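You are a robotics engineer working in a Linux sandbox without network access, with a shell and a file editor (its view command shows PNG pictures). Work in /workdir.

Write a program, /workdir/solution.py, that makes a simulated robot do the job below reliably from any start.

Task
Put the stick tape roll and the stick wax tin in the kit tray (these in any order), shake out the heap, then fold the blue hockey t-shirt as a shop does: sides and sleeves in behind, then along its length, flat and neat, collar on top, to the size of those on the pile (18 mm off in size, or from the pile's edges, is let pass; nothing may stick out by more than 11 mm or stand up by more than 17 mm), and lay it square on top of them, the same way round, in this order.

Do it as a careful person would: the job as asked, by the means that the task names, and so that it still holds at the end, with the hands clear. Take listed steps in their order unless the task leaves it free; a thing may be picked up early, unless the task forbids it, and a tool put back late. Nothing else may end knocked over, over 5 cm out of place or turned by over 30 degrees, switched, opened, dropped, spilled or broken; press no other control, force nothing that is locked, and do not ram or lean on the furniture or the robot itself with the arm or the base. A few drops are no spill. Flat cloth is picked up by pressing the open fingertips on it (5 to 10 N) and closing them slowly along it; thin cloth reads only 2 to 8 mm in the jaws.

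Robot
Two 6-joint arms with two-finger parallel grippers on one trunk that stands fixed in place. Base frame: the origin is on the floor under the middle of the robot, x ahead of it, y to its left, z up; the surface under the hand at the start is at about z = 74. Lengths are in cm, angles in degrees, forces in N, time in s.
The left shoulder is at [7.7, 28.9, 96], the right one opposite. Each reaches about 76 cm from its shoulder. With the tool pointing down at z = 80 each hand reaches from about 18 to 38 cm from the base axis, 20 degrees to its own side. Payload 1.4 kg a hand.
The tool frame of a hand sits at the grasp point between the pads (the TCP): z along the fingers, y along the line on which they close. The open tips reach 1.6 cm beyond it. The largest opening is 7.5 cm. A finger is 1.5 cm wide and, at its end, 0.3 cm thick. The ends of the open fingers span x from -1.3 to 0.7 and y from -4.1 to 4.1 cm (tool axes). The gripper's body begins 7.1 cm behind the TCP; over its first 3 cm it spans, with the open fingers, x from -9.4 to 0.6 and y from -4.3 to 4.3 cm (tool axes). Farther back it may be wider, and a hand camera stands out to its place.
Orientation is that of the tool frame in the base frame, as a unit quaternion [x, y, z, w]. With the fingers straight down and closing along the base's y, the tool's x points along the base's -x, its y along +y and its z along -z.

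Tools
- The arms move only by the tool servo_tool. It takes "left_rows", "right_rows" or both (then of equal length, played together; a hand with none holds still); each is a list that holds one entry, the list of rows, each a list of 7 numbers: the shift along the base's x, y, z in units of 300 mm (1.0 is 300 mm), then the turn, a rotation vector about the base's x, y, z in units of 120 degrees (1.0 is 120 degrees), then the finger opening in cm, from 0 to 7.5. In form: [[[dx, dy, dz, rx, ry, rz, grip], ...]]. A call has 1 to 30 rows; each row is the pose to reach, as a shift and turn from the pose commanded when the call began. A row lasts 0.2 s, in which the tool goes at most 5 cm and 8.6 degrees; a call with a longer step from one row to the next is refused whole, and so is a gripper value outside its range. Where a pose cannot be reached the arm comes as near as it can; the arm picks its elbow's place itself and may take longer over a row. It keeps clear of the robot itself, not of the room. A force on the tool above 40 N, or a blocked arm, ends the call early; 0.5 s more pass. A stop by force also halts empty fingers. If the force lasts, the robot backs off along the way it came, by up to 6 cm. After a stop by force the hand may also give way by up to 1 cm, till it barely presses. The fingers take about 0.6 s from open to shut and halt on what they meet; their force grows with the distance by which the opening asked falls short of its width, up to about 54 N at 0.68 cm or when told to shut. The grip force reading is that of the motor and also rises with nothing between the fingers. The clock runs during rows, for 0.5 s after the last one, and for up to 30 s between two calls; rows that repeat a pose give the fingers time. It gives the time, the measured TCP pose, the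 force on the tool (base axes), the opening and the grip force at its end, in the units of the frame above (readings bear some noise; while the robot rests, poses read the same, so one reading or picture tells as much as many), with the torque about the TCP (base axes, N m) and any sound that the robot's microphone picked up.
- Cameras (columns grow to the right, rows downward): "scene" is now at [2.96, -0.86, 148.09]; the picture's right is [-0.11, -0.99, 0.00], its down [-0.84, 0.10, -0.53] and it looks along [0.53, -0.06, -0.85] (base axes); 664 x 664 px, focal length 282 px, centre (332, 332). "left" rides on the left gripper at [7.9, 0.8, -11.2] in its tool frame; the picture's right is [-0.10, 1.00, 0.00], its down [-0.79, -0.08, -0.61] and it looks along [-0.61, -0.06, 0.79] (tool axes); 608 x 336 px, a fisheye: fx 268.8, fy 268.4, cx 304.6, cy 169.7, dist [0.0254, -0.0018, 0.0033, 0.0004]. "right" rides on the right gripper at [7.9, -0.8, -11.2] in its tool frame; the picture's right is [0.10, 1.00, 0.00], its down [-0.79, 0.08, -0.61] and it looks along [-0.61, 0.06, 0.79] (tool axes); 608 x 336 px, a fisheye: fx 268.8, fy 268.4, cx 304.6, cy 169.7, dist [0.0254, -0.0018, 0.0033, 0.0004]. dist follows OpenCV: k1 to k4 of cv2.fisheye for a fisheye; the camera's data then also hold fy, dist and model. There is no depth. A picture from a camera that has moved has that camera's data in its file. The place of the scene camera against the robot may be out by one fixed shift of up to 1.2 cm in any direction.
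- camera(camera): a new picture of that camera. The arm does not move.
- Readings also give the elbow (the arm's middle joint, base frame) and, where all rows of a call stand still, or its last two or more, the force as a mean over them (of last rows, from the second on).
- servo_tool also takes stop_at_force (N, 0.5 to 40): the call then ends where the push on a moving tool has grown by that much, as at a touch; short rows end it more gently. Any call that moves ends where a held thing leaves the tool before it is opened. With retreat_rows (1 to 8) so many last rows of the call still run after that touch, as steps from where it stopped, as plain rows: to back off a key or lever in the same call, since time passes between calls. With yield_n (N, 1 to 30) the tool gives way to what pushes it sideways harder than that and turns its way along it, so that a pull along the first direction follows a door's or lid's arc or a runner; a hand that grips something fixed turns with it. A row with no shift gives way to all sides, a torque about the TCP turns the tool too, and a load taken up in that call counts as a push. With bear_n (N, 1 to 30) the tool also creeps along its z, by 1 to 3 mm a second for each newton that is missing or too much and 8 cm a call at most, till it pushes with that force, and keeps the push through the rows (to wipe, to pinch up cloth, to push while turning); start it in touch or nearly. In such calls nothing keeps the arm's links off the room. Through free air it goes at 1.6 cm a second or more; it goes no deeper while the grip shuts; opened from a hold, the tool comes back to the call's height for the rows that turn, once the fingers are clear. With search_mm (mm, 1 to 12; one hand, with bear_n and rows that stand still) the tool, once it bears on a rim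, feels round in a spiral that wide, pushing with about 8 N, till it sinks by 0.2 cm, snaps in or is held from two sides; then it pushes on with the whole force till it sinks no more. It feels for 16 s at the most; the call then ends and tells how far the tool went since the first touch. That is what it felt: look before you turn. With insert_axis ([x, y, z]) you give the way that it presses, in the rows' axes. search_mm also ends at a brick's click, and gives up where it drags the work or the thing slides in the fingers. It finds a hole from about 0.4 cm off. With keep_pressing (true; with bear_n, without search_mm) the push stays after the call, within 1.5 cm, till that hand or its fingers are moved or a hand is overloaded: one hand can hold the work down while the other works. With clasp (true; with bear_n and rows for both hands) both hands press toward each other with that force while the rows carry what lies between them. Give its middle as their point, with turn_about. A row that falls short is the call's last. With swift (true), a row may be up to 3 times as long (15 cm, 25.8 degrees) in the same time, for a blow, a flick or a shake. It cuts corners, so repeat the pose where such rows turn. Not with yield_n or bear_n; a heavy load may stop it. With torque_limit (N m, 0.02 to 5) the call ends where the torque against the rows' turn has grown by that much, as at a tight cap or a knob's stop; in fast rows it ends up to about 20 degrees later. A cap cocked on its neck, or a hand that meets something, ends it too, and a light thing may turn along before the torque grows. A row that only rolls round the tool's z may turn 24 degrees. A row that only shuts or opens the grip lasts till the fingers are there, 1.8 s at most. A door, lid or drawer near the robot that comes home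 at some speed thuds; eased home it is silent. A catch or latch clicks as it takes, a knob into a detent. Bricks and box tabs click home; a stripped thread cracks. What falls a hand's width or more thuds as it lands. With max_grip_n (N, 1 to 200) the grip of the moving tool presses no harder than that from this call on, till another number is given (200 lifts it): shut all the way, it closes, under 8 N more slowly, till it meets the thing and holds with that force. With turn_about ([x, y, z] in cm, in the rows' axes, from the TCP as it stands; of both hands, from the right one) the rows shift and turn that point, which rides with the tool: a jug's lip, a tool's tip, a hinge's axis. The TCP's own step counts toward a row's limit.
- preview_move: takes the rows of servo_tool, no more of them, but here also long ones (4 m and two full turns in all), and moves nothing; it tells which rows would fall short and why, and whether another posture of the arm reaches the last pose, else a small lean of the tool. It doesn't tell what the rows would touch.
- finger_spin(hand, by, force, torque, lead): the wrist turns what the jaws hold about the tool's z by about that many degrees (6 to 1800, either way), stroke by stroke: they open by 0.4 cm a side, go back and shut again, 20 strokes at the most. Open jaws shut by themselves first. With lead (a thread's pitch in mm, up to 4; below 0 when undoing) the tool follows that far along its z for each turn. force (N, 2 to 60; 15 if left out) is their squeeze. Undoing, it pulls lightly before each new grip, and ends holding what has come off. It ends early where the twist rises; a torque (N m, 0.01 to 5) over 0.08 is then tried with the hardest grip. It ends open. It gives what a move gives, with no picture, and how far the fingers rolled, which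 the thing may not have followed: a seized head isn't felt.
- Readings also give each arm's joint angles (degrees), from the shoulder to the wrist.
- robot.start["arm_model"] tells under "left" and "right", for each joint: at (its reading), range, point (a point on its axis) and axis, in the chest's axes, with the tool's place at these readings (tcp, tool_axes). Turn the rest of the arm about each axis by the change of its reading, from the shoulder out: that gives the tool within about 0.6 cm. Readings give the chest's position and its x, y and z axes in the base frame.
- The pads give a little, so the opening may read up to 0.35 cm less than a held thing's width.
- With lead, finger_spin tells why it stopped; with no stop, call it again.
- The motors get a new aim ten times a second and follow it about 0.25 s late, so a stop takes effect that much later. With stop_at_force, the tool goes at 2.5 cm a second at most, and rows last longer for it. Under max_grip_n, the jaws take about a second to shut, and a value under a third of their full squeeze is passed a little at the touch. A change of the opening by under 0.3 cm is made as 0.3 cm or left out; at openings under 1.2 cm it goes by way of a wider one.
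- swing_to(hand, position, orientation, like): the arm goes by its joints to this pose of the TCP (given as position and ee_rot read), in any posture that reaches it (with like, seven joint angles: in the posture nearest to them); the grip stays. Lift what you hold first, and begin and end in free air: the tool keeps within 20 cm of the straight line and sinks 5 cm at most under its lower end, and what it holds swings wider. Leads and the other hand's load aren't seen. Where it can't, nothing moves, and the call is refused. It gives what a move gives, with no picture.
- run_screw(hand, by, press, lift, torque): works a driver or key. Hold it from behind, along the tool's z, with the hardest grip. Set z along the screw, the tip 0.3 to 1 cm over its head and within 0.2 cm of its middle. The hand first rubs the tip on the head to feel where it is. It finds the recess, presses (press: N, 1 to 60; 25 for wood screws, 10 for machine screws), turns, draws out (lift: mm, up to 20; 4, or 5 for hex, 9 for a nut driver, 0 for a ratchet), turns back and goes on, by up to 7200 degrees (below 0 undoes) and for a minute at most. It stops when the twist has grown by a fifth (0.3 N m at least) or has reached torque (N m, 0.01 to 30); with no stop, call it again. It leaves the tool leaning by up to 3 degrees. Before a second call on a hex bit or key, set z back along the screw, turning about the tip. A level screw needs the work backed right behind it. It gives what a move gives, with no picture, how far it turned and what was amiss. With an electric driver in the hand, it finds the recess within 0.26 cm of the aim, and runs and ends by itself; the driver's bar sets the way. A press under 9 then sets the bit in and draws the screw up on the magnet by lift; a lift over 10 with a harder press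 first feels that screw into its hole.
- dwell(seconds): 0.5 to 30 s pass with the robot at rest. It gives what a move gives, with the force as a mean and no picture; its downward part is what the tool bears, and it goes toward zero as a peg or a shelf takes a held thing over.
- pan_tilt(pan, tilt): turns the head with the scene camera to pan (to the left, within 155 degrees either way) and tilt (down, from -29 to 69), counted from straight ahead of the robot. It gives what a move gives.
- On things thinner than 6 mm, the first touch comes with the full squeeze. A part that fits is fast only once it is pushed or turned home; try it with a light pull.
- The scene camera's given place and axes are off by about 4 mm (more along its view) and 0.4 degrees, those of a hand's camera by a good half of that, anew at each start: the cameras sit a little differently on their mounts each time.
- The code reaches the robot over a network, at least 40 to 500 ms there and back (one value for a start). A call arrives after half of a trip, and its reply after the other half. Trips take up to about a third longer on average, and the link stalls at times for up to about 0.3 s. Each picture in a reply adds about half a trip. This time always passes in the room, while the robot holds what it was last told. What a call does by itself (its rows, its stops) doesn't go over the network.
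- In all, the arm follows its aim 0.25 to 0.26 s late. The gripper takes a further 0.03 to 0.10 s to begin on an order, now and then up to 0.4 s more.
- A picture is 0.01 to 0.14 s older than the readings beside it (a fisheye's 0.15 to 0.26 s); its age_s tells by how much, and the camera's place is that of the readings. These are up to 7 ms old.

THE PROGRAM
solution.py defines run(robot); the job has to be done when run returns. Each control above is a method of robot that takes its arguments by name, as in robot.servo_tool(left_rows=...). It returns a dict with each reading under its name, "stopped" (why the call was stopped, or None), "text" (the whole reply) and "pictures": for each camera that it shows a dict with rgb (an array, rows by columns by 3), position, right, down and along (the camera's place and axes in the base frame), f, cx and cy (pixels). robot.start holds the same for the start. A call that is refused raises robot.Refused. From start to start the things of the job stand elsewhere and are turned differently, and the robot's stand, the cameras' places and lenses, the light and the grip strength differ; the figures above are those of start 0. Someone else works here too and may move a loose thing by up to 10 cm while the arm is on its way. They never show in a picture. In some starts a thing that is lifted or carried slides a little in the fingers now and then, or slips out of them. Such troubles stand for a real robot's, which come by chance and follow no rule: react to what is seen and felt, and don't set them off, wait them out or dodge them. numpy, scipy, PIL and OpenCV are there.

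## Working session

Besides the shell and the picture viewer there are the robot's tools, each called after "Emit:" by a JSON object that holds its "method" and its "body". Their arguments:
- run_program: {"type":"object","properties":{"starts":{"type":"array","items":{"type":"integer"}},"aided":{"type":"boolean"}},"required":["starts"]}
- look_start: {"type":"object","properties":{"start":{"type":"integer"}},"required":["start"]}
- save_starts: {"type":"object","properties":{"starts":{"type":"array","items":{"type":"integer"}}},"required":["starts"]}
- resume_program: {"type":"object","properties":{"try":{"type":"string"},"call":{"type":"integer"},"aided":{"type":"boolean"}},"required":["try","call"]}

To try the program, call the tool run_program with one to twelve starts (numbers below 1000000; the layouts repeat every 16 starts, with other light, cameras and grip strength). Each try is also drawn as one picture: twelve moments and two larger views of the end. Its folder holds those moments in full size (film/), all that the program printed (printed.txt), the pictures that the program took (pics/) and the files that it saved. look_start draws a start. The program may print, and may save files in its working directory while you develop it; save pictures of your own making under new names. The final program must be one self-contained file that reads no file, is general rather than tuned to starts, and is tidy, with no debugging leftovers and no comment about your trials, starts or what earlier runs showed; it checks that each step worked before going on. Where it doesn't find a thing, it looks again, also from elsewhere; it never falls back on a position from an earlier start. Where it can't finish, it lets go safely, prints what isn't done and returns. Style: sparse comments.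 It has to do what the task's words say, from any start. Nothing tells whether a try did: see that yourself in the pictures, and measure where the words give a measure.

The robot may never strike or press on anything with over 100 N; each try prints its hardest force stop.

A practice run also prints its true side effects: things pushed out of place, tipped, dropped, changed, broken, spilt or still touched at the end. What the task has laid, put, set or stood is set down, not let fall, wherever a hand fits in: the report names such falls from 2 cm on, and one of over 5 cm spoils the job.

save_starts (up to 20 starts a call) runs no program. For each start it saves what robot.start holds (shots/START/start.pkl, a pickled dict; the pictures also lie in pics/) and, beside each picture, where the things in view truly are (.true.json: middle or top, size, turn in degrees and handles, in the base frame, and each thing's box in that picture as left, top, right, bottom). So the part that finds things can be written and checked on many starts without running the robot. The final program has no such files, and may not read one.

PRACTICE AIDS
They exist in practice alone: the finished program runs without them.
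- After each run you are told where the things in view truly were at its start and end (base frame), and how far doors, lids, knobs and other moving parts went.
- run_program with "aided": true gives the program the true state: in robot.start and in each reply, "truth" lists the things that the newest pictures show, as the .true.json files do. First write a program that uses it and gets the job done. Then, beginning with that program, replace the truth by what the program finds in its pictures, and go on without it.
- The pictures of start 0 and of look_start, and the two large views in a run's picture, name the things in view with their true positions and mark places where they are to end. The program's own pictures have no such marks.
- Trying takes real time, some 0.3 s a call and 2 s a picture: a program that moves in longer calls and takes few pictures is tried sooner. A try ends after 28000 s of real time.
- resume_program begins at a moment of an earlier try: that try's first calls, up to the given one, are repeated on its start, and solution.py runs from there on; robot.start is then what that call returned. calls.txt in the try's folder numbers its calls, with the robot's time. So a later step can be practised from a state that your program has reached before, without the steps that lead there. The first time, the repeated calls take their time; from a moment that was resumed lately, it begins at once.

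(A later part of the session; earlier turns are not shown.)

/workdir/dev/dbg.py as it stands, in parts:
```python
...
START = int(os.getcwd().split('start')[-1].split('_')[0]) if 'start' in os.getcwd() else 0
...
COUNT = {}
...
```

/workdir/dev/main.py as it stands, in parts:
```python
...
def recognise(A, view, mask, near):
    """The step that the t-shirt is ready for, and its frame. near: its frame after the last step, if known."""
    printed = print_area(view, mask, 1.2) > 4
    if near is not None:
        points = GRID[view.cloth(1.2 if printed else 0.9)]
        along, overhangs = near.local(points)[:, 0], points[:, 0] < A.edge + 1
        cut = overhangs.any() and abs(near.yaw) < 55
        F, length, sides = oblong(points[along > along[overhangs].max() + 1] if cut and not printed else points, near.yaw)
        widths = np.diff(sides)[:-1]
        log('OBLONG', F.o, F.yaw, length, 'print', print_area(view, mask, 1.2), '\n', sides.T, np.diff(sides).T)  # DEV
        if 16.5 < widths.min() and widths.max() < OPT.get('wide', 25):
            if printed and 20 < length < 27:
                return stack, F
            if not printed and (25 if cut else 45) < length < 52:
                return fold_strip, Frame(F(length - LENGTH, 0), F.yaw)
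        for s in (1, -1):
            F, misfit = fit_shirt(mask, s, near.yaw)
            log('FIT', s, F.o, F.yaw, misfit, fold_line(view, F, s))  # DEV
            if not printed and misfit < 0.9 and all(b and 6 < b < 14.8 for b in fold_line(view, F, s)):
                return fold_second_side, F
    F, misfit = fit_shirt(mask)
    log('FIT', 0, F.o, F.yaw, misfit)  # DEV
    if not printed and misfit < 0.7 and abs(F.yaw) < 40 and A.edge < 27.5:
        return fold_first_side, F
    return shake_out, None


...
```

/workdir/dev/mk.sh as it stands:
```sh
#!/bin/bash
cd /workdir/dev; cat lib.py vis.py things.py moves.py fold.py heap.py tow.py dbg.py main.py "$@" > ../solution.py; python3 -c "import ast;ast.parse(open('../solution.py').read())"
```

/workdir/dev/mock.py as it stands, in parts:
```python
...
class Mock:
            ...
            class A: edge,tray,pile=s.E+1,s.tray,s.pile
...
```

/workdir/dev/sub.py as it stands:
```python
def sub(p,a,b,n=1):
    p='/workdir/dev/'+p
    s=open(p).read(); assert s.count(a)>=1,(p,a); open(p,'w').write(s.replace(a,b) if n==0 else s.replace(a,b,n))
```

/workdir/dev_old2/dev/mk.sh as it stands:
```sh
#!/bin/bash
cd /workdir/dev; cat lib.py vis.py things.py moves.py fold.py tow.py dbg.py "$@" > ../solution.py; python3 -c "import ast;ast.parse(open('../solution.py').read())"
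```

```bash
cd /workdir; cat dev/things.py dev/moves.py
```

```text
# ---------------------------------------------------------------- tape roll and wax tin

GRASP_Z = TABLE + 2.3
HEAD = (-18, 55)


def look_for(A, find):
    """find(view) in the usual view, then with the arms farther off, then with the head turned."""
    A.park()
    found = find(A.scene())
    if found is None:
        A.park(angle=85)
        for pan, tilt in (HEAD, (15, 50), (-45, 50), (0, 69), (-15, 35)):
            A.robot.pan_tilt(pan=pan, tilt=tilt)
            found = find(A.scene())
            if found is not None:
                break
        A.robot.pan_tilt(pan=HEAD[0], tilt=HEAD[1])
    return found


def choose_slot(tray, hand, taken):
    """A place in the tray, in its own axes, that leaves room for the other thing."""
    slots = np.array([(a, b) for a in np.arange(-4, 4.1, 0.5) for b in np.arange(-1.6, 1.7, 0.8)])
    far = stretch_to(hand, tray(*slots.T))
    cost = 0.4 * np.maximum(far - 61, 0) ** 2 + np.abs(slots[:, 1]) + 1.5 * np.maximum(np.abs(slots[:, 0]) - 3.5, 0)
    others = slots if taken is None else tray.local(taken)[None]
    total = cost[:, None] + (cost if taken is None else 0) + 2.0 * np.maximum(7.2 - norm(slots[:, None] - others), 0) ** 2
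    i, j = np.unravel_index(total.argmin(), total.shape)
    return slots[j if taken is None and far[j] > far[i] else i]


def holding_point(p, R, z):
    return xyz(p - 0.6 * R[:2, 2] + 0.3 * R[:2, 0], z)


def plan_carry(hand, p, target, obstacles):
    """Cost and tool axes for taking a round thing at p and for setting it down, still level, at target."""
    room, options = outside_by(obstacles), []
    for pitch in range(0, 46, 5):
        puts = [(tip, tool(radial(hand, target), pitch + tip)) for tip in (0, 5, 10, 15) if pitch + tip <= 50]
        puts = [(tip, R) for tip, R in puts if min(margin(hand, holding_point(target, R, GRASP_Z + h), R) for h in (0.5, 5)) >= 3]
        for off in range(-75, 76, 15) if puts else ():
            take = tool(radial(hand, p) + off, pitch)
            at = holding_point(p, take, GRASP_Z)
            if min(margin(hand, at + h * UP, take) for h in (0, 6)) >= 3:
                *fingers, camera = sample(room, to_cell([p + 4.2 * take[:2, 1], p - 4.2 * take[:2, 1], (at + take @ CAMERA)[:2]]), 9)
                cost = (0.1 * pitch + 0.6 * puts[0][0] + 0.03 * abs(off) + 4 * sum(max(2.0 - f, 0) for f in fingers)
                        + 0.15 * max(pitch - 25, 0) * max(4.0 - max(camera, 0), 0))
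                options.append((cost, take, puts[0][1]))
    return min(options, key=lambda o: o[0], default=None)


def take_round(A, hand, name, p, take):
    A.travel({hand: (holding_point(p + A.offset[hand], take, GRASP_Z + 5.5), take, 7.5)}, clear=TABLE + 14)
    for look in range(4):
        A.last = A.robot.dwell(seconds=0.5)
        seen = find_round(A.close_up(hand), name, A.edge - 1, p)
        if seen is None or norm(seen - p) > 3.2:
            raise Trouble(f'the {name} is not where it was')
        miss = holding_point(seen, take, GRASP_Z + 3.0) - A.pos(hand)
        log('  seen', seen - p, 'miss', miss)  # DEV
        if look and abs(miss @ take[:, 1]) < 0.4 and norm(miss) < 1.0:
            break
        A.move(hand, A.cmd[hand][0] + miss, n=3)
    A.offset[hand] = seen - p
    A.move(hand, A.cmd[hand][0] + miss - 3.0 * UP, n=4, stop_at_force=14)
    if A.pos(hand)[2] > GRASP_Z + 1.2:
        raise Trouble(f'a finger came down on the {name}')
    A.move(hand, grip=0, max_grip_n=36)
    state(A, hand, 'gripped')  # DEV
    if abs(A.width(hand) - ROUND[name][1]) > 0.8:
        raise Trouble(f'the {name} is not in the fingers')


def put_round(A, hand, name, slot, take, put):
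    size, level = ROUND[name][1], A.pos(hand)[2]
    for _ in range(3):
        over = holding_point(A.tray(*slot) + A.offset[hand], put, level + 5.5)
        A.travel({hand: (over, leaned(hand, over, put), 0)}, clear=level + 5.5)
        seen = find_tray(A.scene(), A.edge, A.tray)
        log('  tray', A.tray.o, A.tray.yaw, seen and (seen.o, seen.yaw))  # DEV
        if seen is not None and norm(seen(*slot) - A.tray(*slot)) < 1.5:
            break
        A.tray = look_for(A, lambda view: find_tray(view, A.edge)) or A.tray
        slot = slot if norm(A.tray(*slot) - over[:2]) < norm(A.tray(*-slot) - over[:2]) else -slot
        put = rot(UP, radial(hand, A.tray(*slot)) - yaw_of(put)) @ put
    rest = level + 0.5 + 2.5 * abs(take[2, 2] - put[2, 2])
    for share in (1, 0.4):
        if abs(A.width(hand) - size) > 1.0:
            raise Trouble(f'the {name} slipped out')
        low = holding_point(A.tray(*slot * share) + A.offset[hand], put, rest) + A.cmd[hand][0] - A.pos(hand)
        put = leaned(hand, low + 4.5 * UP, put, 1.0)
        A.move(hand, low + 4.5 * UP, put, n=2)
        A.move(hand, low, n=5, stop_at_force=10)
        state(A, hand, 'put')  # DEV
        if A.pos(hand)[2] < rest + 1.2:
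            break
        A.move(hand, xyz(A.cmd[hand][0], rest + 4.5), n=2)
    else:
        raise Trouble(f'the {name} does not go down in the tray')
    A.move(hand, grip=min(size + 1.0, 7.5), max_grip_n=200)
    over = A.cmd[hand][0] + 8 * UP - 2 * xyz(put[:, 2], 0)
    A.move(hand, over, leaned(hand, over, put), n=4)


def stow(A, name, p, taken):
    view = A.scene()
    obstacles = (view.plan('blue') | view.plan('yellow', TABLE + 2) | view.plan('teal', ROUND_TOP)
                 | view.plan('dark', ROUND_TOP - 1) & (GRID[..., 0] > A.edge))
    obstacles &= norm(GRID - p) > ROUND[name][1] / 2 + 1.2
    options = []
    for hand in SIDE:
        slot = choose_slot(A.tray, hand, taken)
        plan = plan_carry(hand, p, A.tray(*slot), obstacles)
        options += [(*plan, hand, slot)] if plan else []
    if not options:
        raise Trouble(f'no arm reaches both the {name} and the tray')
    _, take, put, hand, slot = min(options, key=lambda o: o[0])
    log(name, hand, p, slot, 'take', take[:, 2], 'put', put[:, 2])  # DEV
    try:
        take_round(A, hand, name, p, take)
        put_round(A, hand, name, slot, take, put)
    except Trouble:
        if A.grip[hand] == 0:
            if A.width(hand) > 2:
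                A.travel({hand: (holding_point(p + A.offset[hand], take, GRASP_Z + 1.5), take, 0)}, clear=GRASP_Z + 5.5)
                A.move(hand, xyz(A.cmd[hand][0], GRASP_Z), n=3, stop_at_force=10)
            A.move(hand, grip=7.5, max_grip_n=200)
        raise


def stow_both(A):
    """Returns the names of the things that are not seen in the tray."""
    for attempt in range(9):
        A.tray = look_for(A, lambda view: find_tray(view, A.edge))
        places = {name: look_for(A, lambda view: find_round(view, name, A.edge)) for name in ROUND}
        places = {name: p for name, p in places.items() if p is not None and A.tray}
        inside = {name: p for name, p in places.items() if distance_to_box(A.tray, np.subtract(TRAY, ROUND[name][1]), p) < 0.5}
        left = [name for name in places if name not in inside]
        log('things', A.tray and A.tray.o, places)  # DEV
        if len(inside) == len(ROUND) or attempt == 8 or (attempt > 1 and not left):
            return [name for name in ROUND if name not in inside]
        try:
            if left:
                name = left[attempt % len(left)]
                stow(A, name, places[name], next(iter(inside.values()), None))
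        except Trouble as trouble:
            print('Trying again:', trouble)
            log('TROUBLE', trouble)  # DEV


# ---------------------------------------------------------------- handling cloth

HOVER = 2.8
PITCHES = (0, 6, -6, 12, -12, 18, -18, 24, 29, 33, 37, 40, 43)


def can_stand(A, hand, p, R, spare=0.0):
    """Whether the fingertips can come down at p, and spare cm farther out."""
    at = xyz(p + A.offset[hand], TABLE) - TIP * R[:, 2]
    camera = at + R @ CAMERA
    if A.tray and camera[2] < TABLE + 7 and distance_to_box(A.tray, TRAY, camera) < 3.5:
        return False
    return all(margin(hand, at + d, R) >= 2.5 for d in (xyz(spare * dirv(radial(hand, at)), 0), HOVER * UP - [1.4, 0, 0]))


def stance(A, hand, points, yaw, slack=40, turn=0.0, both_ways=True):
    """Cost and tool axes for the fingertips to stand level at the points, closing across the line of yaw or nearly."""
    points, found = np.reshape(points, (-1, 2)), [(math.inf, None)]
    for off in range(-slack, slack + 1, 10):
        for facing in (yaw + off, yaw + off + 180)[:1 + both_ways]:
            turned = abs(wrap(facing + turn / 2 - radial(hand, points.mean(0))))
            for pitch, spare in ((pitch, spare) for spare in (2.0, 0.7) for pitch in PITCHES if turned < 112):
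                stands = [(p, tool(facing + t, pitch)) for p, t in zip(points, np.linspace(0, turn, len(points)))]
                if all(can_stand(A, hand, p, R, spare) for p, R in stands):
                    gap = min(gap_between(**{**A.cmd, hand: (xyz(p + A.offset[hand], TABLE) - TIP * R[:, 2], R)}) for p, R in stands)
                    cost = abs(off) * min(1, 45 / slack) ** 2 + 0.8 * abs(pitch) + 0.1 * turned - 15 * spare + 20 * max(3 - gap, 0)
                    found.append((cost, stands[0][1]))
                    break
    return min(found, key=lambda f: f[0])


def pitch_of(R):
    return math.degrees(math.asin(R[:2, 2] @ dirv(yaw_of(R))))


def sight(A, hand, p, R, mask, height):
    """Learns how far from the scene camera's places the hand finds the cloth. A low view tells little about distance."""
    shift, misfit = shift_of_outline(A.close_up(hand), mask, p, A.offset[hand], height + A.floor[hand])
    log('  outline', hand, 'at', p, 'was', A.offset[hand], 'now', shift, 'misfit', misfit, 'pitch', pitch_of(R), 'yaw', yaw_of(R))  # DEV
    if misfit < 0.9 and norm(shift) < 6:
        facing = dirv(yaw_of(R))
        A.offset[hand] = shift + facing * (facing @ (A.offset[hand] - shift)) * np.clip((pitch_of(R) - 10) / 45, 0, 0.65)
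    elif height < 0.5:
        raise Trouble('the t-shirt is not where it was')


def touch(A, hand, p, R, opening, mask=None, thick=0.3, force=6, tilt=0):
    """Sets the open fingertips on the cloth; with a mask, the hand's camera corrects the place first."""
    if R is None:
        raise Trouble('the cloth is out of reach')
    over = xyz(p + A.offset[hand], TABLE + thick + HOVER) - TIP * R[:, 2]
    if norm(over - A.cmd[hand][0]) < 6:
        A.move(hand, over, R, opening, n=2)
    else:
        A.travel({hand: (over, R, opening)}, clear=TABLE + 10 + 2 * thick)
    if mask is not None:
        sight(A, hand, p, R, mask, thick)
    steeper = (tool(yaw_of(R), pitch) for pitch in np.arange(pitch_of(R), 47, 2))
    R = rot(xyz(dirv(yaw_of(R)), 0), tilt) @ next((R2 for R2 in steeper if can_stand(A, hand, p, R2, 1.2)), R)
    aim = xyz(p + A.offset[hand] - 1.8 * R[:2, 2], TABLE + A.floor[hand] + 0.6)
    low = A.tip(hand) + aim - A.felt_tip(hand) - TIP * R[:, 2]
    before = A.last[hand + '_ft_force'][2]
    A.play({hand: [(low + lift * UP, R, opening) for lift in (1.2 + thick, 0.6, 0)]})
    for _ in range(3):
        A.play({hand: [A.now(hand)] * 4}, bear_n=force)
        if A.last[hand + '_ft_force'][2] - before > 0.4 * force:
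            break
    A.floor[hand] = float(np.clip(A.felt_tip(hand)[2] - TABLE - 0.2, -0.3, 1.2))
    state(A, hand, 'touch'); log('    off aim', (A.felt_tip(hand) - aim))  # DEV


def holds(A, hand):
    return A.grip[hand] == 0 and 0.03 < A.width(hand) < 2.5


def pinch(A, hand, p, yaw, inward, mask, opening=2.6, thick=0.3, **leeway):
    """Pinches the cloth at p; after a miss, farther in, wider and tilted. Returns the point that the inner finger took."""
    usual = A.offset[hand]
    for force, tilt in ((6, 0), (8, 5), (8, -5), (10, 0)):
        R = stance(A, hand, p, yaw, **leeway)[1]
        touch(A, hand, p, R, opening, mask, thick, force, tilt)
        at, R = A.cmd[hand]
        openings = [*np.arange(opening - 0.6, 1.25, -0.6), 0, 0]
        A.play({hand: [(at + 0.02 * (-1) ** i * UP, R, g) for i, g in enumerate(openings)]}, bear_n=force)
        if A.width(hand) > 1.2:
            A.move(hand, grip=0, n=3)
        state(A, hand, 'closed' if holds(A, hand) else f'MISS{tilt}')  # DEV
        if holds(A, hand):
            A.offset[hand] = (A.offset[hand] + usual) / 2
            return p + R[:2, 1] * np.sign(R[:2, 1] @ inward) * opening / 2
        A.move(hand, grip=opening)
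        p, opening = p + inward, opening + 0.4
    raise Trouble('the cloth does not come up in the fingers')


def make_way(A, hand, shift=(0, 0)):
    """Raises what the hand holds a little and leans the wrist out of the other arm's way."""
    p, R = A.cmd[hand]
    A.move(hand, *giving_way(hand, p + xyz(shift, 2.0), tool(yaw_of(R)), 28), n=3)


def check_hold(A, hands):
    if not all(holds(A, h) for h in hands):
        raise Trouble('the cloth has slipped from the fingers')


def carry(A, paths, step=3.5, **options):
    if not A.glide(paths, step, **options):
        if max(norm(A.felt_tip(h) - points[-1]) for h, (points, _) in paths.items()) > 3.5:
            raise Trouble('the move with the cloth was cut short')
    check_hold(A, paths)


def nudge(A, shifts, step=1.5):
    carry(A, {h: ([A.tip(h) + shift], A.cmd[h][1]) for h, shift in shifts.items()}, step)


def to_height(A, hand, height):
    return UP * (TABLE + A.floor[hand] + height - A.felt_tip(hand)[2])


def let_go(A, onward, opening=2.5):
    """Opens, strokes on along the given shifts to uncurl the cloth's end, and lifts."""
    rows = {}
    for h, shift in onward.items():
        tip, R = A.tip(h), A.cmd[h][1]
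        way = [tip + xyz(shift, 0) * k + UP * z for k, z in ((0.5, 0.1), (1, 0.4), (1.2, 3), (1.2, 7))]
        rows[h] = [(*A.cmd[h], opening)] + [(*tip_pose(h, p, R, 1.0), opening) for p in way]
    A.play(kept_apart(rows) if len(rows) == 2 else rows)


def set_down(A, hands, height=3.0):
    if hands:
        A.glide({h: ([A.tip(h) + UP * min(to_height(A, h, height)[2], -0.1)], A.cmd[h][1]) for h in hands})
        let_go(A, {h: (0, 0) for h in hands}, 4.0)


def slide(A, points, turn=0.0):
    """Presses on the folded cloth at the first point and draws it over the table through the others."""
    yaw = heading(points[1] - points[0]) + 90 * bool(turn)
    options = {h: stance(A, h, [points[0], *through(points, n=3)], yaw, 30, turn) for h in SIDE}
    hand = min(options, key=lambda h: options[h][0])
    touch(A, hand, points[0], options[hand][1], 7.0, force=4)
    (at, R), way = A.cmd[hand], through([*points, points[-1] + 1.5 * unit(points[-1] - points[-2])], 1.8) - points[0]
    for part in np.array_split(np.arange(len(way)), math.ceil(len(way) / 28)):
        A.play({hand: [(at + xyz(way[i], 0), rot(UP, turn * (i + 1) / len(way)) @ R, 7.0) for i in part]}, bear_n=4)
    state(A, hand, 'slid'); log('    wanted', points[-1] + A.offset[hand])  # DEV
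    A.play({hand: [(*tip_pose(hand, A.tip(hand) + z * UP, A.cmd[hand][1], 1.0), 7.0) for z in (2, 6)]})
```

```bash
cd /workdir; cat dev/fold.py
```

```text
# ---------------------------------------------------------------- where to fold

HALF = {'left': 9.7, 'right': 10.1}
HELD = {'left': (1.6, 15.4), 'right': (33.8, 21.9)}
LENGTH = 48.6


def strain(hand, points, height=0.0, facing=None):
    """How awkward it is for the fingertips to be at the points."""
    points = np.reshape(points, (-1, 2))
    if facing is not None:
        height -= 0.13 * beyond(abs(wrap(facing - radial(hand, points[0]), 180)), 15)
    far = stretch_to(hand, points)
    over = beyond(far, 58 + height)
    return float((over + 0.5 * over ** 2 + 4 * beyond(22 + 0.4 * np.clip(far - 44, 0, 16), points[:, 0])).sum())


def crowding(A, points, room):
    short = [beyond(room, distance_to_box(box, size, points).min()) for box, size in ((A.tray, TRAY), (A.pile, PILE)) if box]
    return float(sum(3 * s + 1.5 * s ** 2 for s in short))


def side_cost(A, G, s, spare=0.0):
    """For taking up the side s of the t-shirt at G: the left hand has the hem corner, the right the cuff."""
    hem, cuff = G(1.5 - spare, s * 16.7), G(33.2, s * 23.1)
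    return (strain('left', hem, np.interp(hem[0], (30, 50), (-5, 0))) + strain('right', cuff, 1.5) + 6 * beyond(A.edge + 1.5, min(hem[0], cuff[0]))
            + crowding(A, np.array([hem, cuff]), 5))


def turned_in_cost(G, s):
    return sum(strain(h, G(a, s * (2 * HALF[h] - b - 1.5)), 3) for h, (a, b) in HELD.items())


def shoulder_sides(G):
    """The side of the strip that each hand takes. When it lies across, the right hand has the farther one."""
    return SIDE if G.yaw > -55 else {'left': -1, 'right': 1}


def shoulder_pull(A, G):
    """How far the strip at G has to slide toward its hem for both hands to reach its shoulders, and at what cost."""
    def cost(pull):
        corners = {h: (G(46.4 - pull, s * 9.5), G.yaw - s * 32) for h, s in shoulder_sides(G).items()}
        return (sum(strain(h, p, -1, facing) + 6 * beyond(A.edge + 1, p[0]) for h, (p, facing) in corners.items())
                + beyond(A.edge - 13, G(-pull, 0)[0]) ** 1.5 + 0.15 * pull + 2 * (pull > 0))

    pull = min(range(0, 45, 2), key=cost)
    return pull, cost(pull)


def rolling_place(A, G):
    """How far along its length the strip at G has to move for the last fold, and at what cost."""
    def cost(ahead):
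        hands = sum(strain(h, G(ahead + 44, s * 8.3), 12 + 6 * math.sin(math.radians(G.yaw))) + strain(h, G(ahead + 5, s * 8.3), 2)
                    for h, s in shoulder_sides(G).items())
        return hands + 0.6 * (beyond(A.edge + 0.5, G(ahead, np.array([-10, 10]))[:, 0]) ** 1.5).sum() + 0.03 * ahead

    ahead = min(range(-40, 36, 2), key=cost)
    return ahead, cost(ahead)


def strip_cost(A, G):
    pull, awkward = shoulder_pull(A, G)
    rim = np.concatenate([G(np.arange(-pull, 52, 3.0), b) for b in (-10.4, 10.4)])
    return awkward + rolling_place(A, G)[1] + crowding(A, rim, 2.5)


def swung(G, turn):
    return Frame(Frame(G(12, 0), G.yaw + turn)(-12, 0), G.yaw + turn)


def strip_swing(A, G):
    """By how much the strip's collar end has to swing to the left first, and at what cost."""
    return min(((turn, strip_cost(A, swung(G, turn)) + 12 * (turn > 0) + 0.2 * turn) for turn in (0, *range(15, int(10 - G.yaw), 10))),
               key=lambda t: t[1])


def best_frame(cost, starts):
    def score(q):
        return -cost(Frame(q, q[2]))

    q, value = max((climb(score, q, (2, 3, 4), 3) for q in sorted(starts, key=score)[-2:]), key=lambda f: f[1])
    return Frame(q, q[2]), -value


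def place_for_folding(A, F):
    """Where to draw the open t-shirt by its left side, so that all the folds are within reach."""
    def cost(G):
        return (strain('right', G(33.8, 19.4), 13) + turned_in_cost(G, 1) + side_cost(A, G, -1, 1.0) + turned_in_cost(G, -1)
                + strip_cost(A, G) + 6 * beyond(A.edge + 0.5, G(0, 10)[0]) + 0.1 * norm(G.o - F.o) + 0.25 * abs(G.yaw - F.yaw))

    return best_frame(cost, [(A.edge + x, y, yaw) for x in (2, 5, 8) for y in range(-16, 5, 4) for yaw in (-24, -16, -8, 0)])


def place_for_laying(A):
    """Where to lay the shaken t-shirt, its collar to the right."""
    def cost(G):
        near = G(np.array([0, LENGTH]), -10.2)[:, 0]
        rim = through(HALF_SHIRT, 3.0).T
        return (side_cost(A, G, 1) + 0.25 * crowding(A, G(*rim), 1.0) + 2 * crowding(A, G(rim[0], np.minimum(rim[1], 10.2)), 1.5)
                + 0.3 * min(strip_cost(A, G), 90) + 0.3 * abs(G.yaw + 90)
                + (2.5 * beyond(max(A.edge + 1, 26), near) ** 1.5 + beyond(near, A.edge + 2)).sum())

    return best_frame(cost, [(max(A.edge, 25) + 11, y, -90) for y in range(-12, 24, 4)])


# ---------------------------------------------------------------- folding

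def make_room(A, F, mask):
    """Draws the open t-shirt to the right if its left cuff is out of reach."""
    def cost(G):
        return side_cost(A, G, 1) + 0.4 * norm(G.o - F.o) + crowding(A, G(*(HALF_SHIRT * [1, -1]).T), 1.5)

    G = min((Frame(F(-back, -right), F.yaw) for right in range(14) for back in range(right // 3 + 1)), key=cost)
    log('room', G.o - F.o, cost(F), cost(G))  # DEV
    if cost(F) - cost(G) < 6:
        return False
    way = unit(F.local(G.o))
    pinch(A, 'right', F(25.3 - 16.7 * way[0] / way[1], -16.7), F.yaw, 0.6 * F.v, mask)
    carry(A, {'right': ([A.tip('right') + xyz((G.o - F.o) * k, 1.2) for k in (0.2, 1)], A.cmd['right'][1])}, 1.5)
    let_go(A, {'right': -2 * F.v})
    return True


def take_side(A, F, mask, s):
    """Returns the points of the t-shirt that the hands hold, as (a, distance from the middle line)."""
    cuff = Frame(F(32.6, s * 24.23), F.yaw + s * 28)
    seam = [p for p in F(np.arange(1.5, 10), np.full(9, s * 16.7)) if p[0] > A.edge + 0.5]
    corner = next((p for p in seam if stance(A, 'left', p - 0.5, F.yaw + s * 25, 50)[1] is not None), F(10, s * 16.7))
    held = {'left': pinch(A, 'left', corner, F.yaw + s * 25, 0.3 * F.u - 0.5 * s * F.v, mask, slack=50)}
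    make_way(A, 'left', -s * F.v)
    held['right'] = pinch(A, 'right', cuff(0, -s * 1.3), cuff.yaw, -0.6 * s * cuff.v, mask)
    return {h: F.local(p) * [1, s] for h, p in held.items()}


def turn_in(A, G, s, held, aim):
    """Folds the held side over, the hands' cameras telling how wide the flap is."""
    paths = {}
    for (h, (a, b)), slant in zip(held.items(), (20, 28)):
        first, crest = A.tip(h), 1.7 + 0.58 * (b - HALF[h])
        end = G(a + 0.4, s * (2 * aim[h] - b + 2.7), 2.6 + A.floor[h]) + xyz(A.offset[h], 0)
        arch = [xyz(first + (end - first) * t, max(TABLE + A.floor[h] + crest * k, first[2] * (t < 0.6)))
                for t, k in ((0.1, 0.5), (0.28, 0.9), (0.5, 1), (0.78, 0.72))]
        paths[h] = ([*arch, end], facing_within(h, end, G.yaw - s * slant))
    carry(A, paths, 3.0)
    facts(A, 'held', True)  # DEV
    for look in range(2):
        shifts = {}
        for h, (a, b) in held.items():
            view, tip, z = A.close_up(h), A.felt_tip(h)[:2], 0.6 + A.floor[h]
            flap = middling(cloth_ends(view, tip + np.arange(-5, 4.1)[:, None] * G.u, s * G.v, z, b - 3))
            wide = 0.75 * (look == 0) if flap is None else b - 1.5 - flap - aim[h]
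            if h == 'left':
                hem = middling(cloth_ends(view, tip - s * np.arange(2.5, 6)[:, None] * G.v, -G.u, z - 0.3, 8))
                along = 0.0 if hem is None else np.clip(a + 0.4 - hem, -3, 3)
            log('  flap', h, 'held', a, b, 'flap', flap, 'wide', wide, 'hem', hem)  # DEV
            shifts[h] = xyz(along * G.u - s * G.v * np.clip(1.8 * wide, -3, 6), 0) + to_height(A, h, 2.0)
        if look and max(map(norm, shifts.values())) < 1.0:
            break
        nudge(A, shifts)
    let_go(A, {h: -2.5 * s * G.v for h in SIDE})
    return G


def fold_first_side(A, view, mask, F):
    if make_room(A, F, mask):
        return F
    G, cost = place_for_folding(A, F)
    log('place', G.o, G.yaw, cost, shoulder_pull(A, G))  # DEV
    held = take_side(A, F, mask, 1)
    ends = {h: G(a, b - 0.22 * z, z) + xyz(A.offset[h], 0) for (h, (a, b)), z in zip(held.items(), (4.0, 11.5))}
    carry(A, {h: ([xyz(0.8 * A.tip(h) + 0.2 * end, end[2]), end], tool(G.yaw)) for h, end in ends.items()}, 2.0)
    facts(A, 'drawn', True)  # DEV
    return turn_in(A, G, 1, held, {'left': HALF['left'] - 1.0, 'right': HALF['right'] - 0.3})


def fold_line(view, F, s):
    """How far the cloth goes to the side s at the hem and at the sleeves."""
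    return [middling(cloth_ends(view, F(a, 0 * a), s * F.v, 0.8, 32)) for a in (np.arange(1.5, 12), np.arange(28.0, 44))]


def fold_second_side(A, view, mask, F):
    """Makes up for what the first fold is too wide or too narrow."""
    s = min((1, -1), key=lambda s: fold_line(view, F, s)[1] or 99)
    aim = {h: HALF[h] - 0.3 * (h == 'left') + np.clip(HALF[h] - (first or HALF[h]), -2.0, 2.0) for h, first in zip(SIDE, fold_line(view, F, s))}
    log('   first', cloth_ends(view, F(np.arange(1.5, 48, 3), np.zeros(16)), s * F.v, 0.8, 22), aim)  # DEV
    return turn_in(A, F, -s, take_side(A, F, mask, -s), aim)


def fold_strip(A, view, mask, F):
    """Moves the strip if it has to, or else folds it along its length."""
    turn, pull = strip_swing(A, F)[0], shoulder_pull(A, F)[0]
    log('pull', pull, 'turn', turn, strip_cost(A, F), rolling_place(A, F))  # DEV
    if turn:
        slide(A, [swung(F, t)(38, 0) for t in np.linspace(0, turn, 10)], turn)
        return swung(F, turn)
    if pull:
        a = next((a for a in range(6 + pull // 3, 44) if F(a - pull, 0)[0] > max(A.edge + 2.5, 24)), 44)
        slide(A, [F(a, 0), F(a - pull, 0)])
        return F
    points = GRID[mask]
    for h, s in shoulder_sides(F).items():
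        out = dirv(F.yaw + s * 58)
        corner = points[np.argsort(points @ out)[-6:]].mean(0)
        pinch(A, h, corner - OPT.get('inset', 1.6) * out, F.yaw - s * 32, -0.6 * out, mask, OPT.get('corner', 3.0), 0.9, slack=20)
        if h == 'left' and s < 0:
            make_way(A, h)
    return roll_over(A, F)


def roll_over(A, F):
    """Draws the strip into place and rolls its upper half over the lower, low enough to keep the sleeves in."""
    sides = shoulder_sides(F)
    a, b = np.array([F.local(A.felt_tip(h) - xyz(A.offset[h], 0)) for h in SIDE]).T
    span, yaws = abs(b[0] - b[1]) / 2 - 0.2, {h: yaw_of(A.cmd[h][1]) for h in SIDE}

    def over(G, way, face=85):
        return {h: ([G(a, s * span, z + A.floor[h]) + xyz(A.offset[h], 0) for a, z in way],
                    facing_within(h, G(way[-1][0], s * span), yaws[h] + wrap(G.yaw - s * face - yaws[h], 180))) for h, s in sides.items()}

    draw = max(rolling_place(A, Frame(F(0, b.mean()), F.yaw))[0], 1)
    H = Frame(F(draw, b.mean()), F.yaw)
    carry(A, over(H, [(a.mean() - draw + 1, 3), (44, 8)], 32), 2.5)
    lower = A.scene().plan('blue', TABLE + 0.6) & drawn(H(np.array([4, 22, 22, 4]), np.array([-18, -18, 18, 18])))
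    facts(A, 'ahead'); log('HEM', 'draw', draw, H.o, H.yaw, 'span', span, area(lower))  # DEV
    if area(lower) > 320:
        seen = oblong(GRID[lower], F.yaw)[0]
        log('HEM', seen.o, seen.yaw)  # DEV
        if abs(seen.yaw - F.yaw) < 14 and abs(H.local(seen.o)[1]) < 6:
            H = Frame(seen(-4, 0), seen.yaw)
    carry(A, over(H, [(35, 7.5), (24, 7.5)]), 3.5)
    carry(A, over(H, [(15, 8), (9, 7.5)]), 3.5)
    for look in range(2):
        to_hem, to_side = {}, {}
        for h, s in sides.items():
            view, tip, z = A.close_up(h), A.felt_tip(h)[:2], 0.6 + A.floor[h]
            hem = middling(cloth_ends(view, tip - s * np.arange(0.0, 4)[:, None] * H.v, -H.u, z, 15))
            to_hem[h] = H.local(tip - A.offset[h])[0] if hem is None else hem
            to_side[s] = middling(cloth_ends(view, tip - (to_hem[h] - np.arange(0.7, 3, 0.5))[:, None] * H.u, s * H.v, z, 6))
            log('  sights', h, hem, to_side[s], H.local(tip - A.offset[h]))  # DEV
        sideways = 0.0 if None in to_side.values() else np.clip((to_side[1] - to_side[-1]) / 2, -2.5, 2.5)
        if look: break  # DEV
        ends = {h: A.tip(h) + xyz(H.u * (OPT.get('short', 5.0) - to_hem[h]) + H.v * sideways, 0) for h in SIDE}
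        carry(A, {h: ([end, end + to_height(A, h, 2.8)], A.cmd[h][1]) for h, end in ends.items()}, 1.5)
    facts(A, 'down', True)  # DEV
    let_go(A, {h: -OPT.get('brush', 2.5) * H.u for h in SIDE})
    return Frame(H(24, 0), H.yaw + 180)
```

```bash
cd /workdir; cat dev/heap.py dev/tow.py
```

```text
# ---------------------------------------------------------------- shaking out

BY_THE_TIP = {'left': (1.7, 15.4), 'right': (37.7, 24.0)}


def shake(A, hands):
    A.play({h: [(A.cmd[h][0] - 9 * k * UP, A.cmd[h][1], 0) for k in (1, 1, 0, 0, 1, 1, 0, 0, 0, 0)] for h in hands}, swift=True)
    check_hold(A, hands)


def rising(start, top):
    return [xyz((start + top) / 2, 0.25 * start[2] + 0.75 * top[2]), top]


def draw_out(A, hand, height=14):
    """Lifts the t-shirt in one hand, shakes it, and trails it over the table toward that hand's own side."""
    s, x = SIDE[hand], max(A.edge + 11, 36)
    clear = next((y for y in range(-14, 16) if A.tray and distance_to_box(A.tray, TRAY, (x, y)) < 9), 16)
    top = np.array([x, min(-17 * s, clear), TABLE + 60])
    end = top + (-1, s * (68 - height), height - 60)
    A.park(OTHER[hand])
    carry(A, {hand: (rising(A.tip(hand), top), tool(radial(hand, top)))}, 4.5)
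    shake(A, [hand])
    carry(A, {hand: (rising(top, end), tool(radial(hand, end)))}, 4.0)


def take_corner(A, hand, mask, corner, yaw=None, opening=3.6, thick=0.8):
    inward = inward_at(mask, corner)
    p = corner + (1.0 + 0.4 * opening) * inward
    if yaw is None:
        return pinch(A, hand, p, heading(inward), 1.2 * inward, mask, opening, thick, slack=90)
    return pinch(A, hand, p, yaw, 0.8 * inward, mask, opening, thick, slack=80, both_ways=False)


def reaches(A, hand, mask, corner):
    p = corner + 2.5 * inward_at(mask, corner)
    return (p[0] > A.edge + 1 and crowding(A, p, 3) == 0 and stance(A, hand, p, radial(hand, p), 30)[1] is not None)


def take_tail(A, hand):
    """The end that the other hand has trailed is the corner of the t-shirt farthest from its hold."""
    mask, hold = A.scene().cloth(), A.felt_tip(OTHER[hand])[:2]
    corners = sorted(corners_of(mask), key=lambda p: -norm(p - hold))
    tail = next((p for p in corners[:3] if norm(p - hold) > 15 and reaches(A, hand, mask, p)), None)
    facts(A, 'streak'); log('  tail', hand, tail, np.array(corners[:3]).ravel())  # DEV
    if tail is None:
        raise Trouble('no corner has come out')
    take_corner(A, hand, mask, tail)


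def stretch(A, middle, least, most, rise, facing):
    """Raises the t-shirt between the hands, shakes it and draws it taut. Returns the hands' distance."""
    def places(span):
        return {h: np.add(middle, (0, s * span / 2, -s * rise / 2)) for h, s in SIDE.items()}

    carry(A, {h: (rising(A.tip(h), p), facing_within(h, p, facing)) for h, p in places(least).items()}, 4.0)
    shake(A, SIDE)
    A.glide({h: ([p], None) for h, p in places(most).items()}, 1.0, stop_at_force=9)
    span = float(norm(A.felt_tip('left') - A.felt_tip('right')))
    facts(A, 'taut', True); log('TAUT', span, A.last['stopped'], A.width('left'), A.width('right'))  # DEV
    check_hold(A, SIDE)
    return span


def between(y, span, way, facing):
    """Paths for hands that stay span apart, the left one at y. way: (x, left height, right height)."""
    left = [np.array([x, y, TABLE + a]) for x, a, b in way]
    right = [np.array([x, y - math.sqrt(span ** 2 - (a - b) ** 2), TABLE + b]) for x, a, b in way]
    return {h: (points, facing_within(h, points[-1], facing)) for h, points in (('left', left), ('right', right))}


def lay_doubled(A):
    """Lays the t-shirt down by two opposite corners, which leaves one of its sides lying free."""
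    span = stretch(A, (50, -12, TABLE + 44), 42, 64, 0, 0) - 2.0
    y = min(range(0, 22), key=lambda y: crowding(A, np.array([(54, y - 15), (55, y - 20), (46, y - span), (35, y - span)]), 4) - 0.1 * y)
    x = max(A.edge - 5, 24)
    carry(A, between(y, span, [(62, 42, 42)], 0), 4.0)
    carry(A, between(y, span, [(57, 33, 33), (x + 6, 8, 8), (x, 4, 4)], 0), 4.0)
    set_down(A, ['right'])
    A.park('right')


def take_free_side(A, sides, mask):
    """Takes a hem corner in the left hand, which may hold it already, and the sleeve beside it in the right."""
    for _, hem, tip in sides:
        kept = holds(A, 'left') and norm(hem - A.felt_tip('left')[:2]) < 5
        if hem[1] > tip[1] - 12 and reaches(A, 'right', mask, tip) and (kept or reaches(A, 'left', mask, hem)):
            log('SIDE', hem, tip, 'kept', kept)  # DEV
            if not kept:
                set_down(A, ['left'] * holds(A, 'left'))
                take_corner(A, 'left', mask, hem, heading(tip - hem), 2.8, 0.5)
                make_way(A, 'left', unit(tip - hem))
            take_corner(A, 'right', mask, tip, heading(tip - hem), 2.8, 0.5)
            return True
    return False


def look_for_sides(A):
    view = A.scene()
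    mask = view.cloth()
    sides = free_sides(mask, grown(view.plan('seen'), -3), [A.felt_tip('left')[:2]] * holds(A, 'left'))
    facts(A, 'sides'); log('  sides', *[(round(m, 2), h, t) for m, h, t in sides[:3]])  # DEV
    return true_sides(A, mask, [side for side in sides if side[0] < 1.1]), mask


def take_diagonal(A, sides, mask):
    """Works from corner to corner till the hands hold two opposite ones, the hem in the left if it can be told."""
    known = [(h, p) for _, hem, tip in sides for h, p in (('left', hem), ('right', tip)) if reaches(A, h, mask, p)]
    if known:
        hand = known[0][0]
        take_corner(A, hand, mask, known[0][1])
    else:
        rim = sorted([*corners_of(mask), *to_base(max(contours(mask), key=len)[::20, 0])], key=lambda p: -norm(p - GRID[mask].mean(0)))
        hand, p = next(((h, p) for h in ('right', 'left') for p in rim if reaches(A, h, mask, p)), (None, None))
        if hand is None:
            raise Trouble('the t-shirt is out of reach')
        take_corner(A, hand, mask, p, opening=5.0, thick=1.5)
        draw_out(A, hand)
        take_tail(A, OTHER[hand])
        set_down(A, [hand], 6)
        hand = OTHER[hand]
    draw_out(A, hand, 22)
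    take_tail(A, OTHER[hand])


def lay_open(A):
    """Shakes the t-shirt by one side and lays it toward the robot. Face down and flat, it gets that side turned in."""
    G, cost = place_for_laying(A)
    log('place', G.o, G.yaw, cost)  # DEV
    y = G(*BY_THE_TIP['left'] * np.array([1, -1]))[1] + A.offset['left'][1]
    for _ in range(2):
        span = stretch(A, (44, y - 18, TABLE + 53), 30, 41, 8.5, -70) - 1.0
        x = max(G(20, -15)[0], 24.5)
        low = [3.0 + 3.6 * beyond(x, G(a, -b)[0]) ** 0.66 for a, b in BY_THE_TIP.values()]
        if OPT.get('fling'):
            carry(A, between(y, span, [(66, 48, 56), (67, 45, 53), (60, 32, 40), (46, 18, 27)], -70), 12.0, swift=True)
        else:
            carry(A, between(y, span, [(68, 48, 56)], -70), 4.5)
        carry(A, between(y, span, [(63, 35, 43), (46, 18, 27)][2 * bool(OPT.get('fling')):] + [(x + 6, low[0] + 3, low[1] + 1), (x, *low)], -70), 4.0)
        view = A.scene()
        mask = view.cloth(0.4)
        F, misfit = fit_shirt(mask, -1, G.yaw, grown(view.plan('seen'), -3))
        printed = print_area(view, closed(mask, 14) & drawn(F(np.array([12, 42, 42, 12]), np.array([-9, -9, 9, 9]))))
        facts(A, 'laid'); log('LAID', F.o, F.yaw, 'misfit', misfit, 'print', printed, 'low', low)  # DEV
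        if printed > 4 or misfit < OPT.get('laid', 0.7):
            break
    if printed > 4 or misfit > OPT.get('laid', 0.7):
        set_down(A, SIDE)
        return None
    rolls = {h: F(a, -11.5, 0.85 * (b - HALF[h])) + xyz(A.offset[h], 0) for h, (a, b) in BY_THE_TIP.items()}
    carry(A, {h: ([xyz(np.maximum(p[:2], [x, -np.inf]), p[2])], None) for h, p in rolls.items()}, 2.5)
    return turn_in(A, F, -1, BY_THE_TIP, {'left': HALF['left'] - 0.6, 'right': HALF['right'] - 0.3})


def shake_out(A, *_):
    sides, mask = look_for_sides(A)
    if not take_free_side(A, sides, mask):
        take_diagonal(A, sides, mask)
        lay_doubled(A)
        if not take_free_side(A, *look_for_sides(A)):
            set_down(A, ['left'])
            return None
    return lay_open(A)


def recover(A):
    """Gets whatever the hands still hold back onto the table."""
    holding = [h for h in SIDE if holds(A, h)]
    empty = [h for h in SIDE if h not in holding]
    if any(A.felt_tip(h)[2] > TABLE + 15 or A.felt_tip(h)[0] < A.edge for h in holding):
        empty, holding = empty + holding[1:], holding[:1]
        A.play({h: [(*A.cmd[h], 4.0)] * 2 for h in empty})
        try:
            draw_out(A, holding[0])
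        except Trouble:
            pass
    set_down(A, holding)
    A.play({h: [(*A.cmd[h], 4.0)] for h in SIDE})


# ---------------------------------------------------------------- onto the pile

STACKED = object()


def towing_path(A, start, goal, trail):
    """The hand's places and headings that take the point trailing it from start to goal, each (point, heading)."""
    t = np.linspace(0, 1, 41)
    distance = norm(goal[0] - start[0])

    def roll(q):
        headings = np.interp(t, np.linspace(0, 1, 9), [start[1], *q[1:], goal[1]])
        steps = dirv((headings[1:] + headings[:-1]) / 2) * q[0] / 40
        points = start[0] + np.r_[[[0, 0]], np.cumsum(steps, 0)]
        return points + trail * dirv(headings), headings, points

    def residuals(q):
        hand, headings, points = roll(q)
        late = 1 + 2 * np.clip(1.5 - (1 - t[1:]) * distance / 16, 0, 1)
        return np.r_[6 * (points[-1] - goal[0]), 2 * beyond(stretch_to('right', hand), 70), 0.15 * (q[0] - distance),
                     0.06 * late * np.diff(headings), beyond(min(A.edge + 8, start[0][0]), points[:, 0])]

    bearing = goal[1] + wrap(heading(goal[0] - start[0]) - goal[1])
    guess = np.interp(np.arange(1, 8), (0, 3, 5, 8), (start[1], bearing, bearing, goal[1]))
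    bounds = ([0, *(guess - 30 - 2 * distance)], [1.6 * distance + 5, *(guess + 30 + 2 * distance)])
    return roll(least_squares(residuals, [distance, *guess], bounds=bounds).x)


def stack(A, view, mask, F):
    """Tows the folded t-shirt by a corner at its fold, so that it swings round and comes to lie on the pile."""
    A.park('right', angle=85)
    view = A.scene()
    A.pile = pile = find_pile(view) or A.pile
    mask = view.cloth(1.2)
    F, length, sides = oblong(GRID[mask], F.yaw)
    size = np.array([length, np.median(np.diff(sides))])
    facts(A, 'packet'); log('PACKET', F.o, F.yaw, size, 'print', print_area(view, mask, 2.0), 'pile', pile.o, pile.yaw, '\n', sides.T)  # DEV
    F, goal = Frame(F(length / 2, 0), F.yaw), Frame(pile(0.5, 0), pile.yaw + 1.6)
    held = np.array([1.5 - length / 2, np.median(sides[:3, 0]) + 1.5])
    reach, slant = norm(held), heading(held)
    trail = reach + 77 / reach

    def trailing(P, lead=0.0):
        return P(*held) - trail * dirv(P.yaw + slant - lead), P.yaw + slant - lead

    def cost(back):
        P = Frame(F(-back, 0), F.yaw)
        hand, headings, _ = towing_path(A, trailing(P), trailing(goal, 3.5), trail)
        swept = [box_corners(Frame(p - reach * dirv(a), a - slant), size, [0]) for p, a in zip(hand[:20], headings)]
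        hit = beyond(2.0, distance_to_box(A.tray, TRAY, np.concatenate(swept)).min()) if A.tray else 0
        return strain('right', P(*held), 0, P.yaw + slant) + 6 * hit + 0.2 * back + 6 * (back > 0) + crowding(A, P(*held), 8)

    back = min((0, *range(6, 40, 4)), key=cost)
    log('back', back, [round(cost(b)) for b in (0, *range(6, 40, 4))])  # DEV
    if back:
        slide(A, [F(-2, 0), F(-2 - back, 0)])
        return F
    pinch(A, 'right', F(*held), F.yaw + slant, -0.6 * dirv(F.yaw + slant), mask, OPT.get('tow', 5.0), 1.2, slack=20)
    twist = wrap(yaw_of(A.cmd['right'][1]) - F.yaw - slant)

    def ground(points):
        drape = PILE_TOP * np.clip(1.15 - distance_to_box(pile, PILE, points) / 8, 0, 1)
        return np.maximum(drape, A.felt_tip('right')[2] - TABLE - 1.2 - 0.4 * norm(points - F(*held)))

    for stop in OPT.get('stops', (32, 15, 7, 0)):
        hand, headings, points = towing_path(A, trailing(F), trailing(goal, 3.5), trail)
        left = np.linspace(1, 0, len(points)) * norm(np.diff(points, axis=0)).sum()
        n = max(int((left >= stop).sum()), 2)
        hand += A.tip('right')[:2] - hand[0]
        hand = base_of('right') + (hand - base_of('right')) * np.minimum(1, 71 / stretch_to('right', hand))[:, None]
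        lift = np.clip(np.maximum((14 - distance_to_box(pile, PILE, hand)) / 9, (stretch_to('right', hand) - 56) / 10), 0, 1)
        z = TABLE + A.floor['right'] + 1.8 + lift * np.interp(left, (3, 14), (PILE_TOP, OPT.get('lift', 5.5)))
        way = through(np.c_[hand, z, headings / 20][:n], 3.0)
        rows = [(*tip_pose('right', p[:3], facing_within('right', p, 20 * p[3] + twist), 3), 0) for p in way]
        A.play({'right': rows})
        check_hold(A, ['right'])
        guess = Frame(points[n - 1] + (trail - reach) * dirv(headings[n - 1]), headings[n - 1] - slant)
        F = guess
        F, cover = fit_packet(A.scene(), guess, size, ground)
        if cover < 0.6 or abs(F.yaw - guess.yaw) > 35:
            F = guess
        facts(A, 'tow'); state(A, 'right', 'tow'); log('TOW', stop, 'guess', goal.local(guess.o), guess.yaw - goal.yaw, 'seen', goal.local(F.o), F.yaw - goal.yaw, 'cover', cover)  # DEV
    for _ in range(2):
        along, across = Frame(F.o, F.yaw + slant).local(goal.o)
        share = (trail - reach) / trail
        swing = (across * share + math.radians(goal.yaw - F.yaw) * trail * 0.35) / (share ** 2 + 0.35)
        shift = Frame((0, 0), F.yaw + slant)(np.clip(0.8 * along, -2.5, 0.0), 0.8 * swing)
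        if norm(shift) < 0.5 or cover < 0.6:
            break
        nudge(A, {'right': xyz(shift * min(1, 4 / norm(shift)), 0)})
        F, cover = fit_packet(A.scene(), F, size, ground)
        log('TRIM', shift, 'seen', goal.local(F.o), F.yaw - goal.yaw, 'cover', cover)  # DEV
    A.close_up('right')  # DEV
    let_go(A, {'right': (0, 0)}, 3.5)
    A.park(angle=85)
    F, cover = fit_packet(A.scene(), F, size, ground=lambda points: np.full(len(points), PILE_TOP))
    facts(A, 'end'); log('END', goal.local(F.o), F.yaw - goal.yaw, cover)  # DEV
    A.travel({'right': (*tip_pose('right', xyz(pile.o + 2 * dirv(radial('right', pile.o)), TABLE + 20), tool(radial('right', pile.o), -10)), 7.5)}); A.close_up('right'); A.park(angle=85)  # DEV
    return STACKED
```

```bash
cd /workdir/dev; python3 - <<'E'
from sub import sub
sub('main.py',"""    if not printed and misfit < 0.7 and abs(F.yaw) < 40 and A.edge < 27.5:
""","""    if OPT.get('sideways') and not COUNT.get('shake_out'): return shake_out, None  # DEV
    if not printed and misfit < 0.7 and abs(F.yaw) < 40 and A.edge < 27.5:
""")
E
cat > o1.py <<'E'


OPT = dict(truth=True, clock=420, shakes=4, fling=START % 2, sideways=START == 7)
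E
./mk.sh o1.py; cd ..; timeout 500 python3 dev/mock.py 8 2>&1 | tail -30; tail -40 runs/mock_start8/log.txt | cut -c1-200
```

```text
start 8 time 238 real 33
  outline right at [ 55.1 -34.4] was [-1.2 -1. ] now [-1.3 -0.6] misfit 0.11 pitch 0.0 yaw -92.54
touch    t=169.6 real=25 right tip [ 53.8 -35.1  74.3] cmd [ 53.8 -35.1  74.3] F [0, 0, 6] w 2.8 gf 0 
    off aim [-0.  -0.  -0.4]
closed   t=171.0 real=25 right tip [ 53.8 -35.1  74.3] cmd [ 53.8 -35.1  74.3] F [0, 0, 6] w 0.3 gf 50 
place [39.8  7. ] -90.0 1.77
   ! force []
  PTS taut t=178 hR(42.6,1.8,89.4) hL(44.5,6.1,120.8) sL(44.3,-31.3,131.3) sR(40.8,-29.4,86.7) nk(44.2,-32.1,111.6) top 132.1
TAUT 38.29 force 0.3 0.3
  PTS laid t=184 hR(53.7,2.5,74.2) hL(25.5,5.4,77.1) sL(25.0,-29.5,92.4) sR(54.0,-31.6,74.2) nk(31.2,-31.8,75.0) top 93.2
LAID [37.6 11.4] -98.0 misfit 1.0075232 print 10.56 low [np.float64(4.966355761601391), np.float64(18.349794195805877)]
  PTS look t=190 hR(53.7,2.4,74.2) hL(26.0,1.8,66.6) sL(23.8,-32.6,57.2) sR(54.0,-31.6,74.2) nk(31.3,-31.8,74.2) top 74.2
FIT 0 [ 63.3 -14.6] -181.5 5.2761254
MARK shake_out 113
  PTS sides t=190 hR(53.7,2.4,74.2) hL(26.0,1.8,66.6) sL(23.8,-32.6,57.2) sR(54.0,-31.6,74.2) nk(31.3,-31.8,74.2) top 74.2
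  sides (0.76, array([27.5,  5.2]), array([ 20. , -26.8])) (1.0, array([54.2,  3. ]), array([ 57., -32.])) (1.24, array([ 20. , -26.8]), array([27.5,  5.2]))
  VETO (0.7555319320215905, array([27.5,  5.2]), array([ 20. , -26.8]))
SIDE [54.2  3. ] [ 57. -32.] kept False
  outline left at [52.6  1.6] was [-1.  -0.4] now [-1.  -0.5] misfit 0.05 pitch 18.0 yaw -65.51
touch    t=197.4 real=28 left tip [51.4  1.6 74.3] cmd [51.4  1.6 74.3] F [0, 0, 6] w 2.8 gf 0 
    off aim [ 0.1 -0.1 -0.4]
closed   t=198.8 real=28 left tip [51.4  1.6 74.3] cmd [51.4  1.6 74.3] F [0, 0, 6] w 0.3 gf 50 
  outline right at [ 55.3 -30.7] was [-1.3 -0.8] now [-1.  -0.7] misfit 0.08 pitch 0.0 yaw -85.51
touch    t=205.4 real=29 right tip [ 54.4 -31.4  74.3] cmd [ 54.4 -31.4  74.3] F [0, 0, 6] w 2.8 gf 0 
    off aim [ 0.   0.  -0.4]
closed   t=206.8 real=29 right tip [ 54.4 -31.4  74.3] cmd [ 54.4 -31.4  74.3] F [0, 0, 6] w 0.3 gf 50 
place [39.8  7. ] -90.0 1.77
   ! force []
  PTS taut t=214 hR(45.5,5.2,121.2) hL(44.2,3.5,87.4) sL(40.5,-30.0,80.9) sR(43.7,-31.0,131.3) nk(46.4,-30.6,105.5) top 131.3
TAUT 36.51 force 0.3 0.3
  PTS laid t=219 hR(26.5,5.7,77.7) hL(57.6,5.1,74.2) sL(60.8,-33.0,74.2) sR(24.4,-28.1,92.4) nk(40.0,-28.8,74.2) top 92.4
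LAID [41.6 11.3] -96.0 misfit 1.0181798 print 0.0 low [np.float64(4.966355761601391), np.float64(18.349794195805877)]
   ! force []
  PTS taut t=226 hR(45.7,5.3,121.4) hL(44.3,3.5,87.4) sL(40.7,-30.5,80.8) sR(43.7,-31.0,131.3) nk(46.6,-30.1,105.6) top 131.3
TAUT 36.51 force 0.3 0.3
  PTS laid t=231 hR(26.5,5.7,77.7) hL(57.6,5.2,74.2) sL(61.0,-32.8,74.2) sR(24.4,-28.1,92.3) nk(39.7,-30.9,74.2) top 92.3
LAID [40.7 10.7] -94.0 misfit 1.1019603 print 0.0 low [np.float64(4.966355761601391), np.float64(18.349794195805877)]
  PTS look t=238 hR(27.6,5.1,68.1) hL(57.6,5.2,74.2) sL(61.0,-32.8,74.2) sR(25.9,-28.2,61.5) nk(39.6,-30.9,74.2) top 76.1
FIT 0 [44.   9.4] -92.25 4.0039945
MARK shake_out 143
DONE False
```

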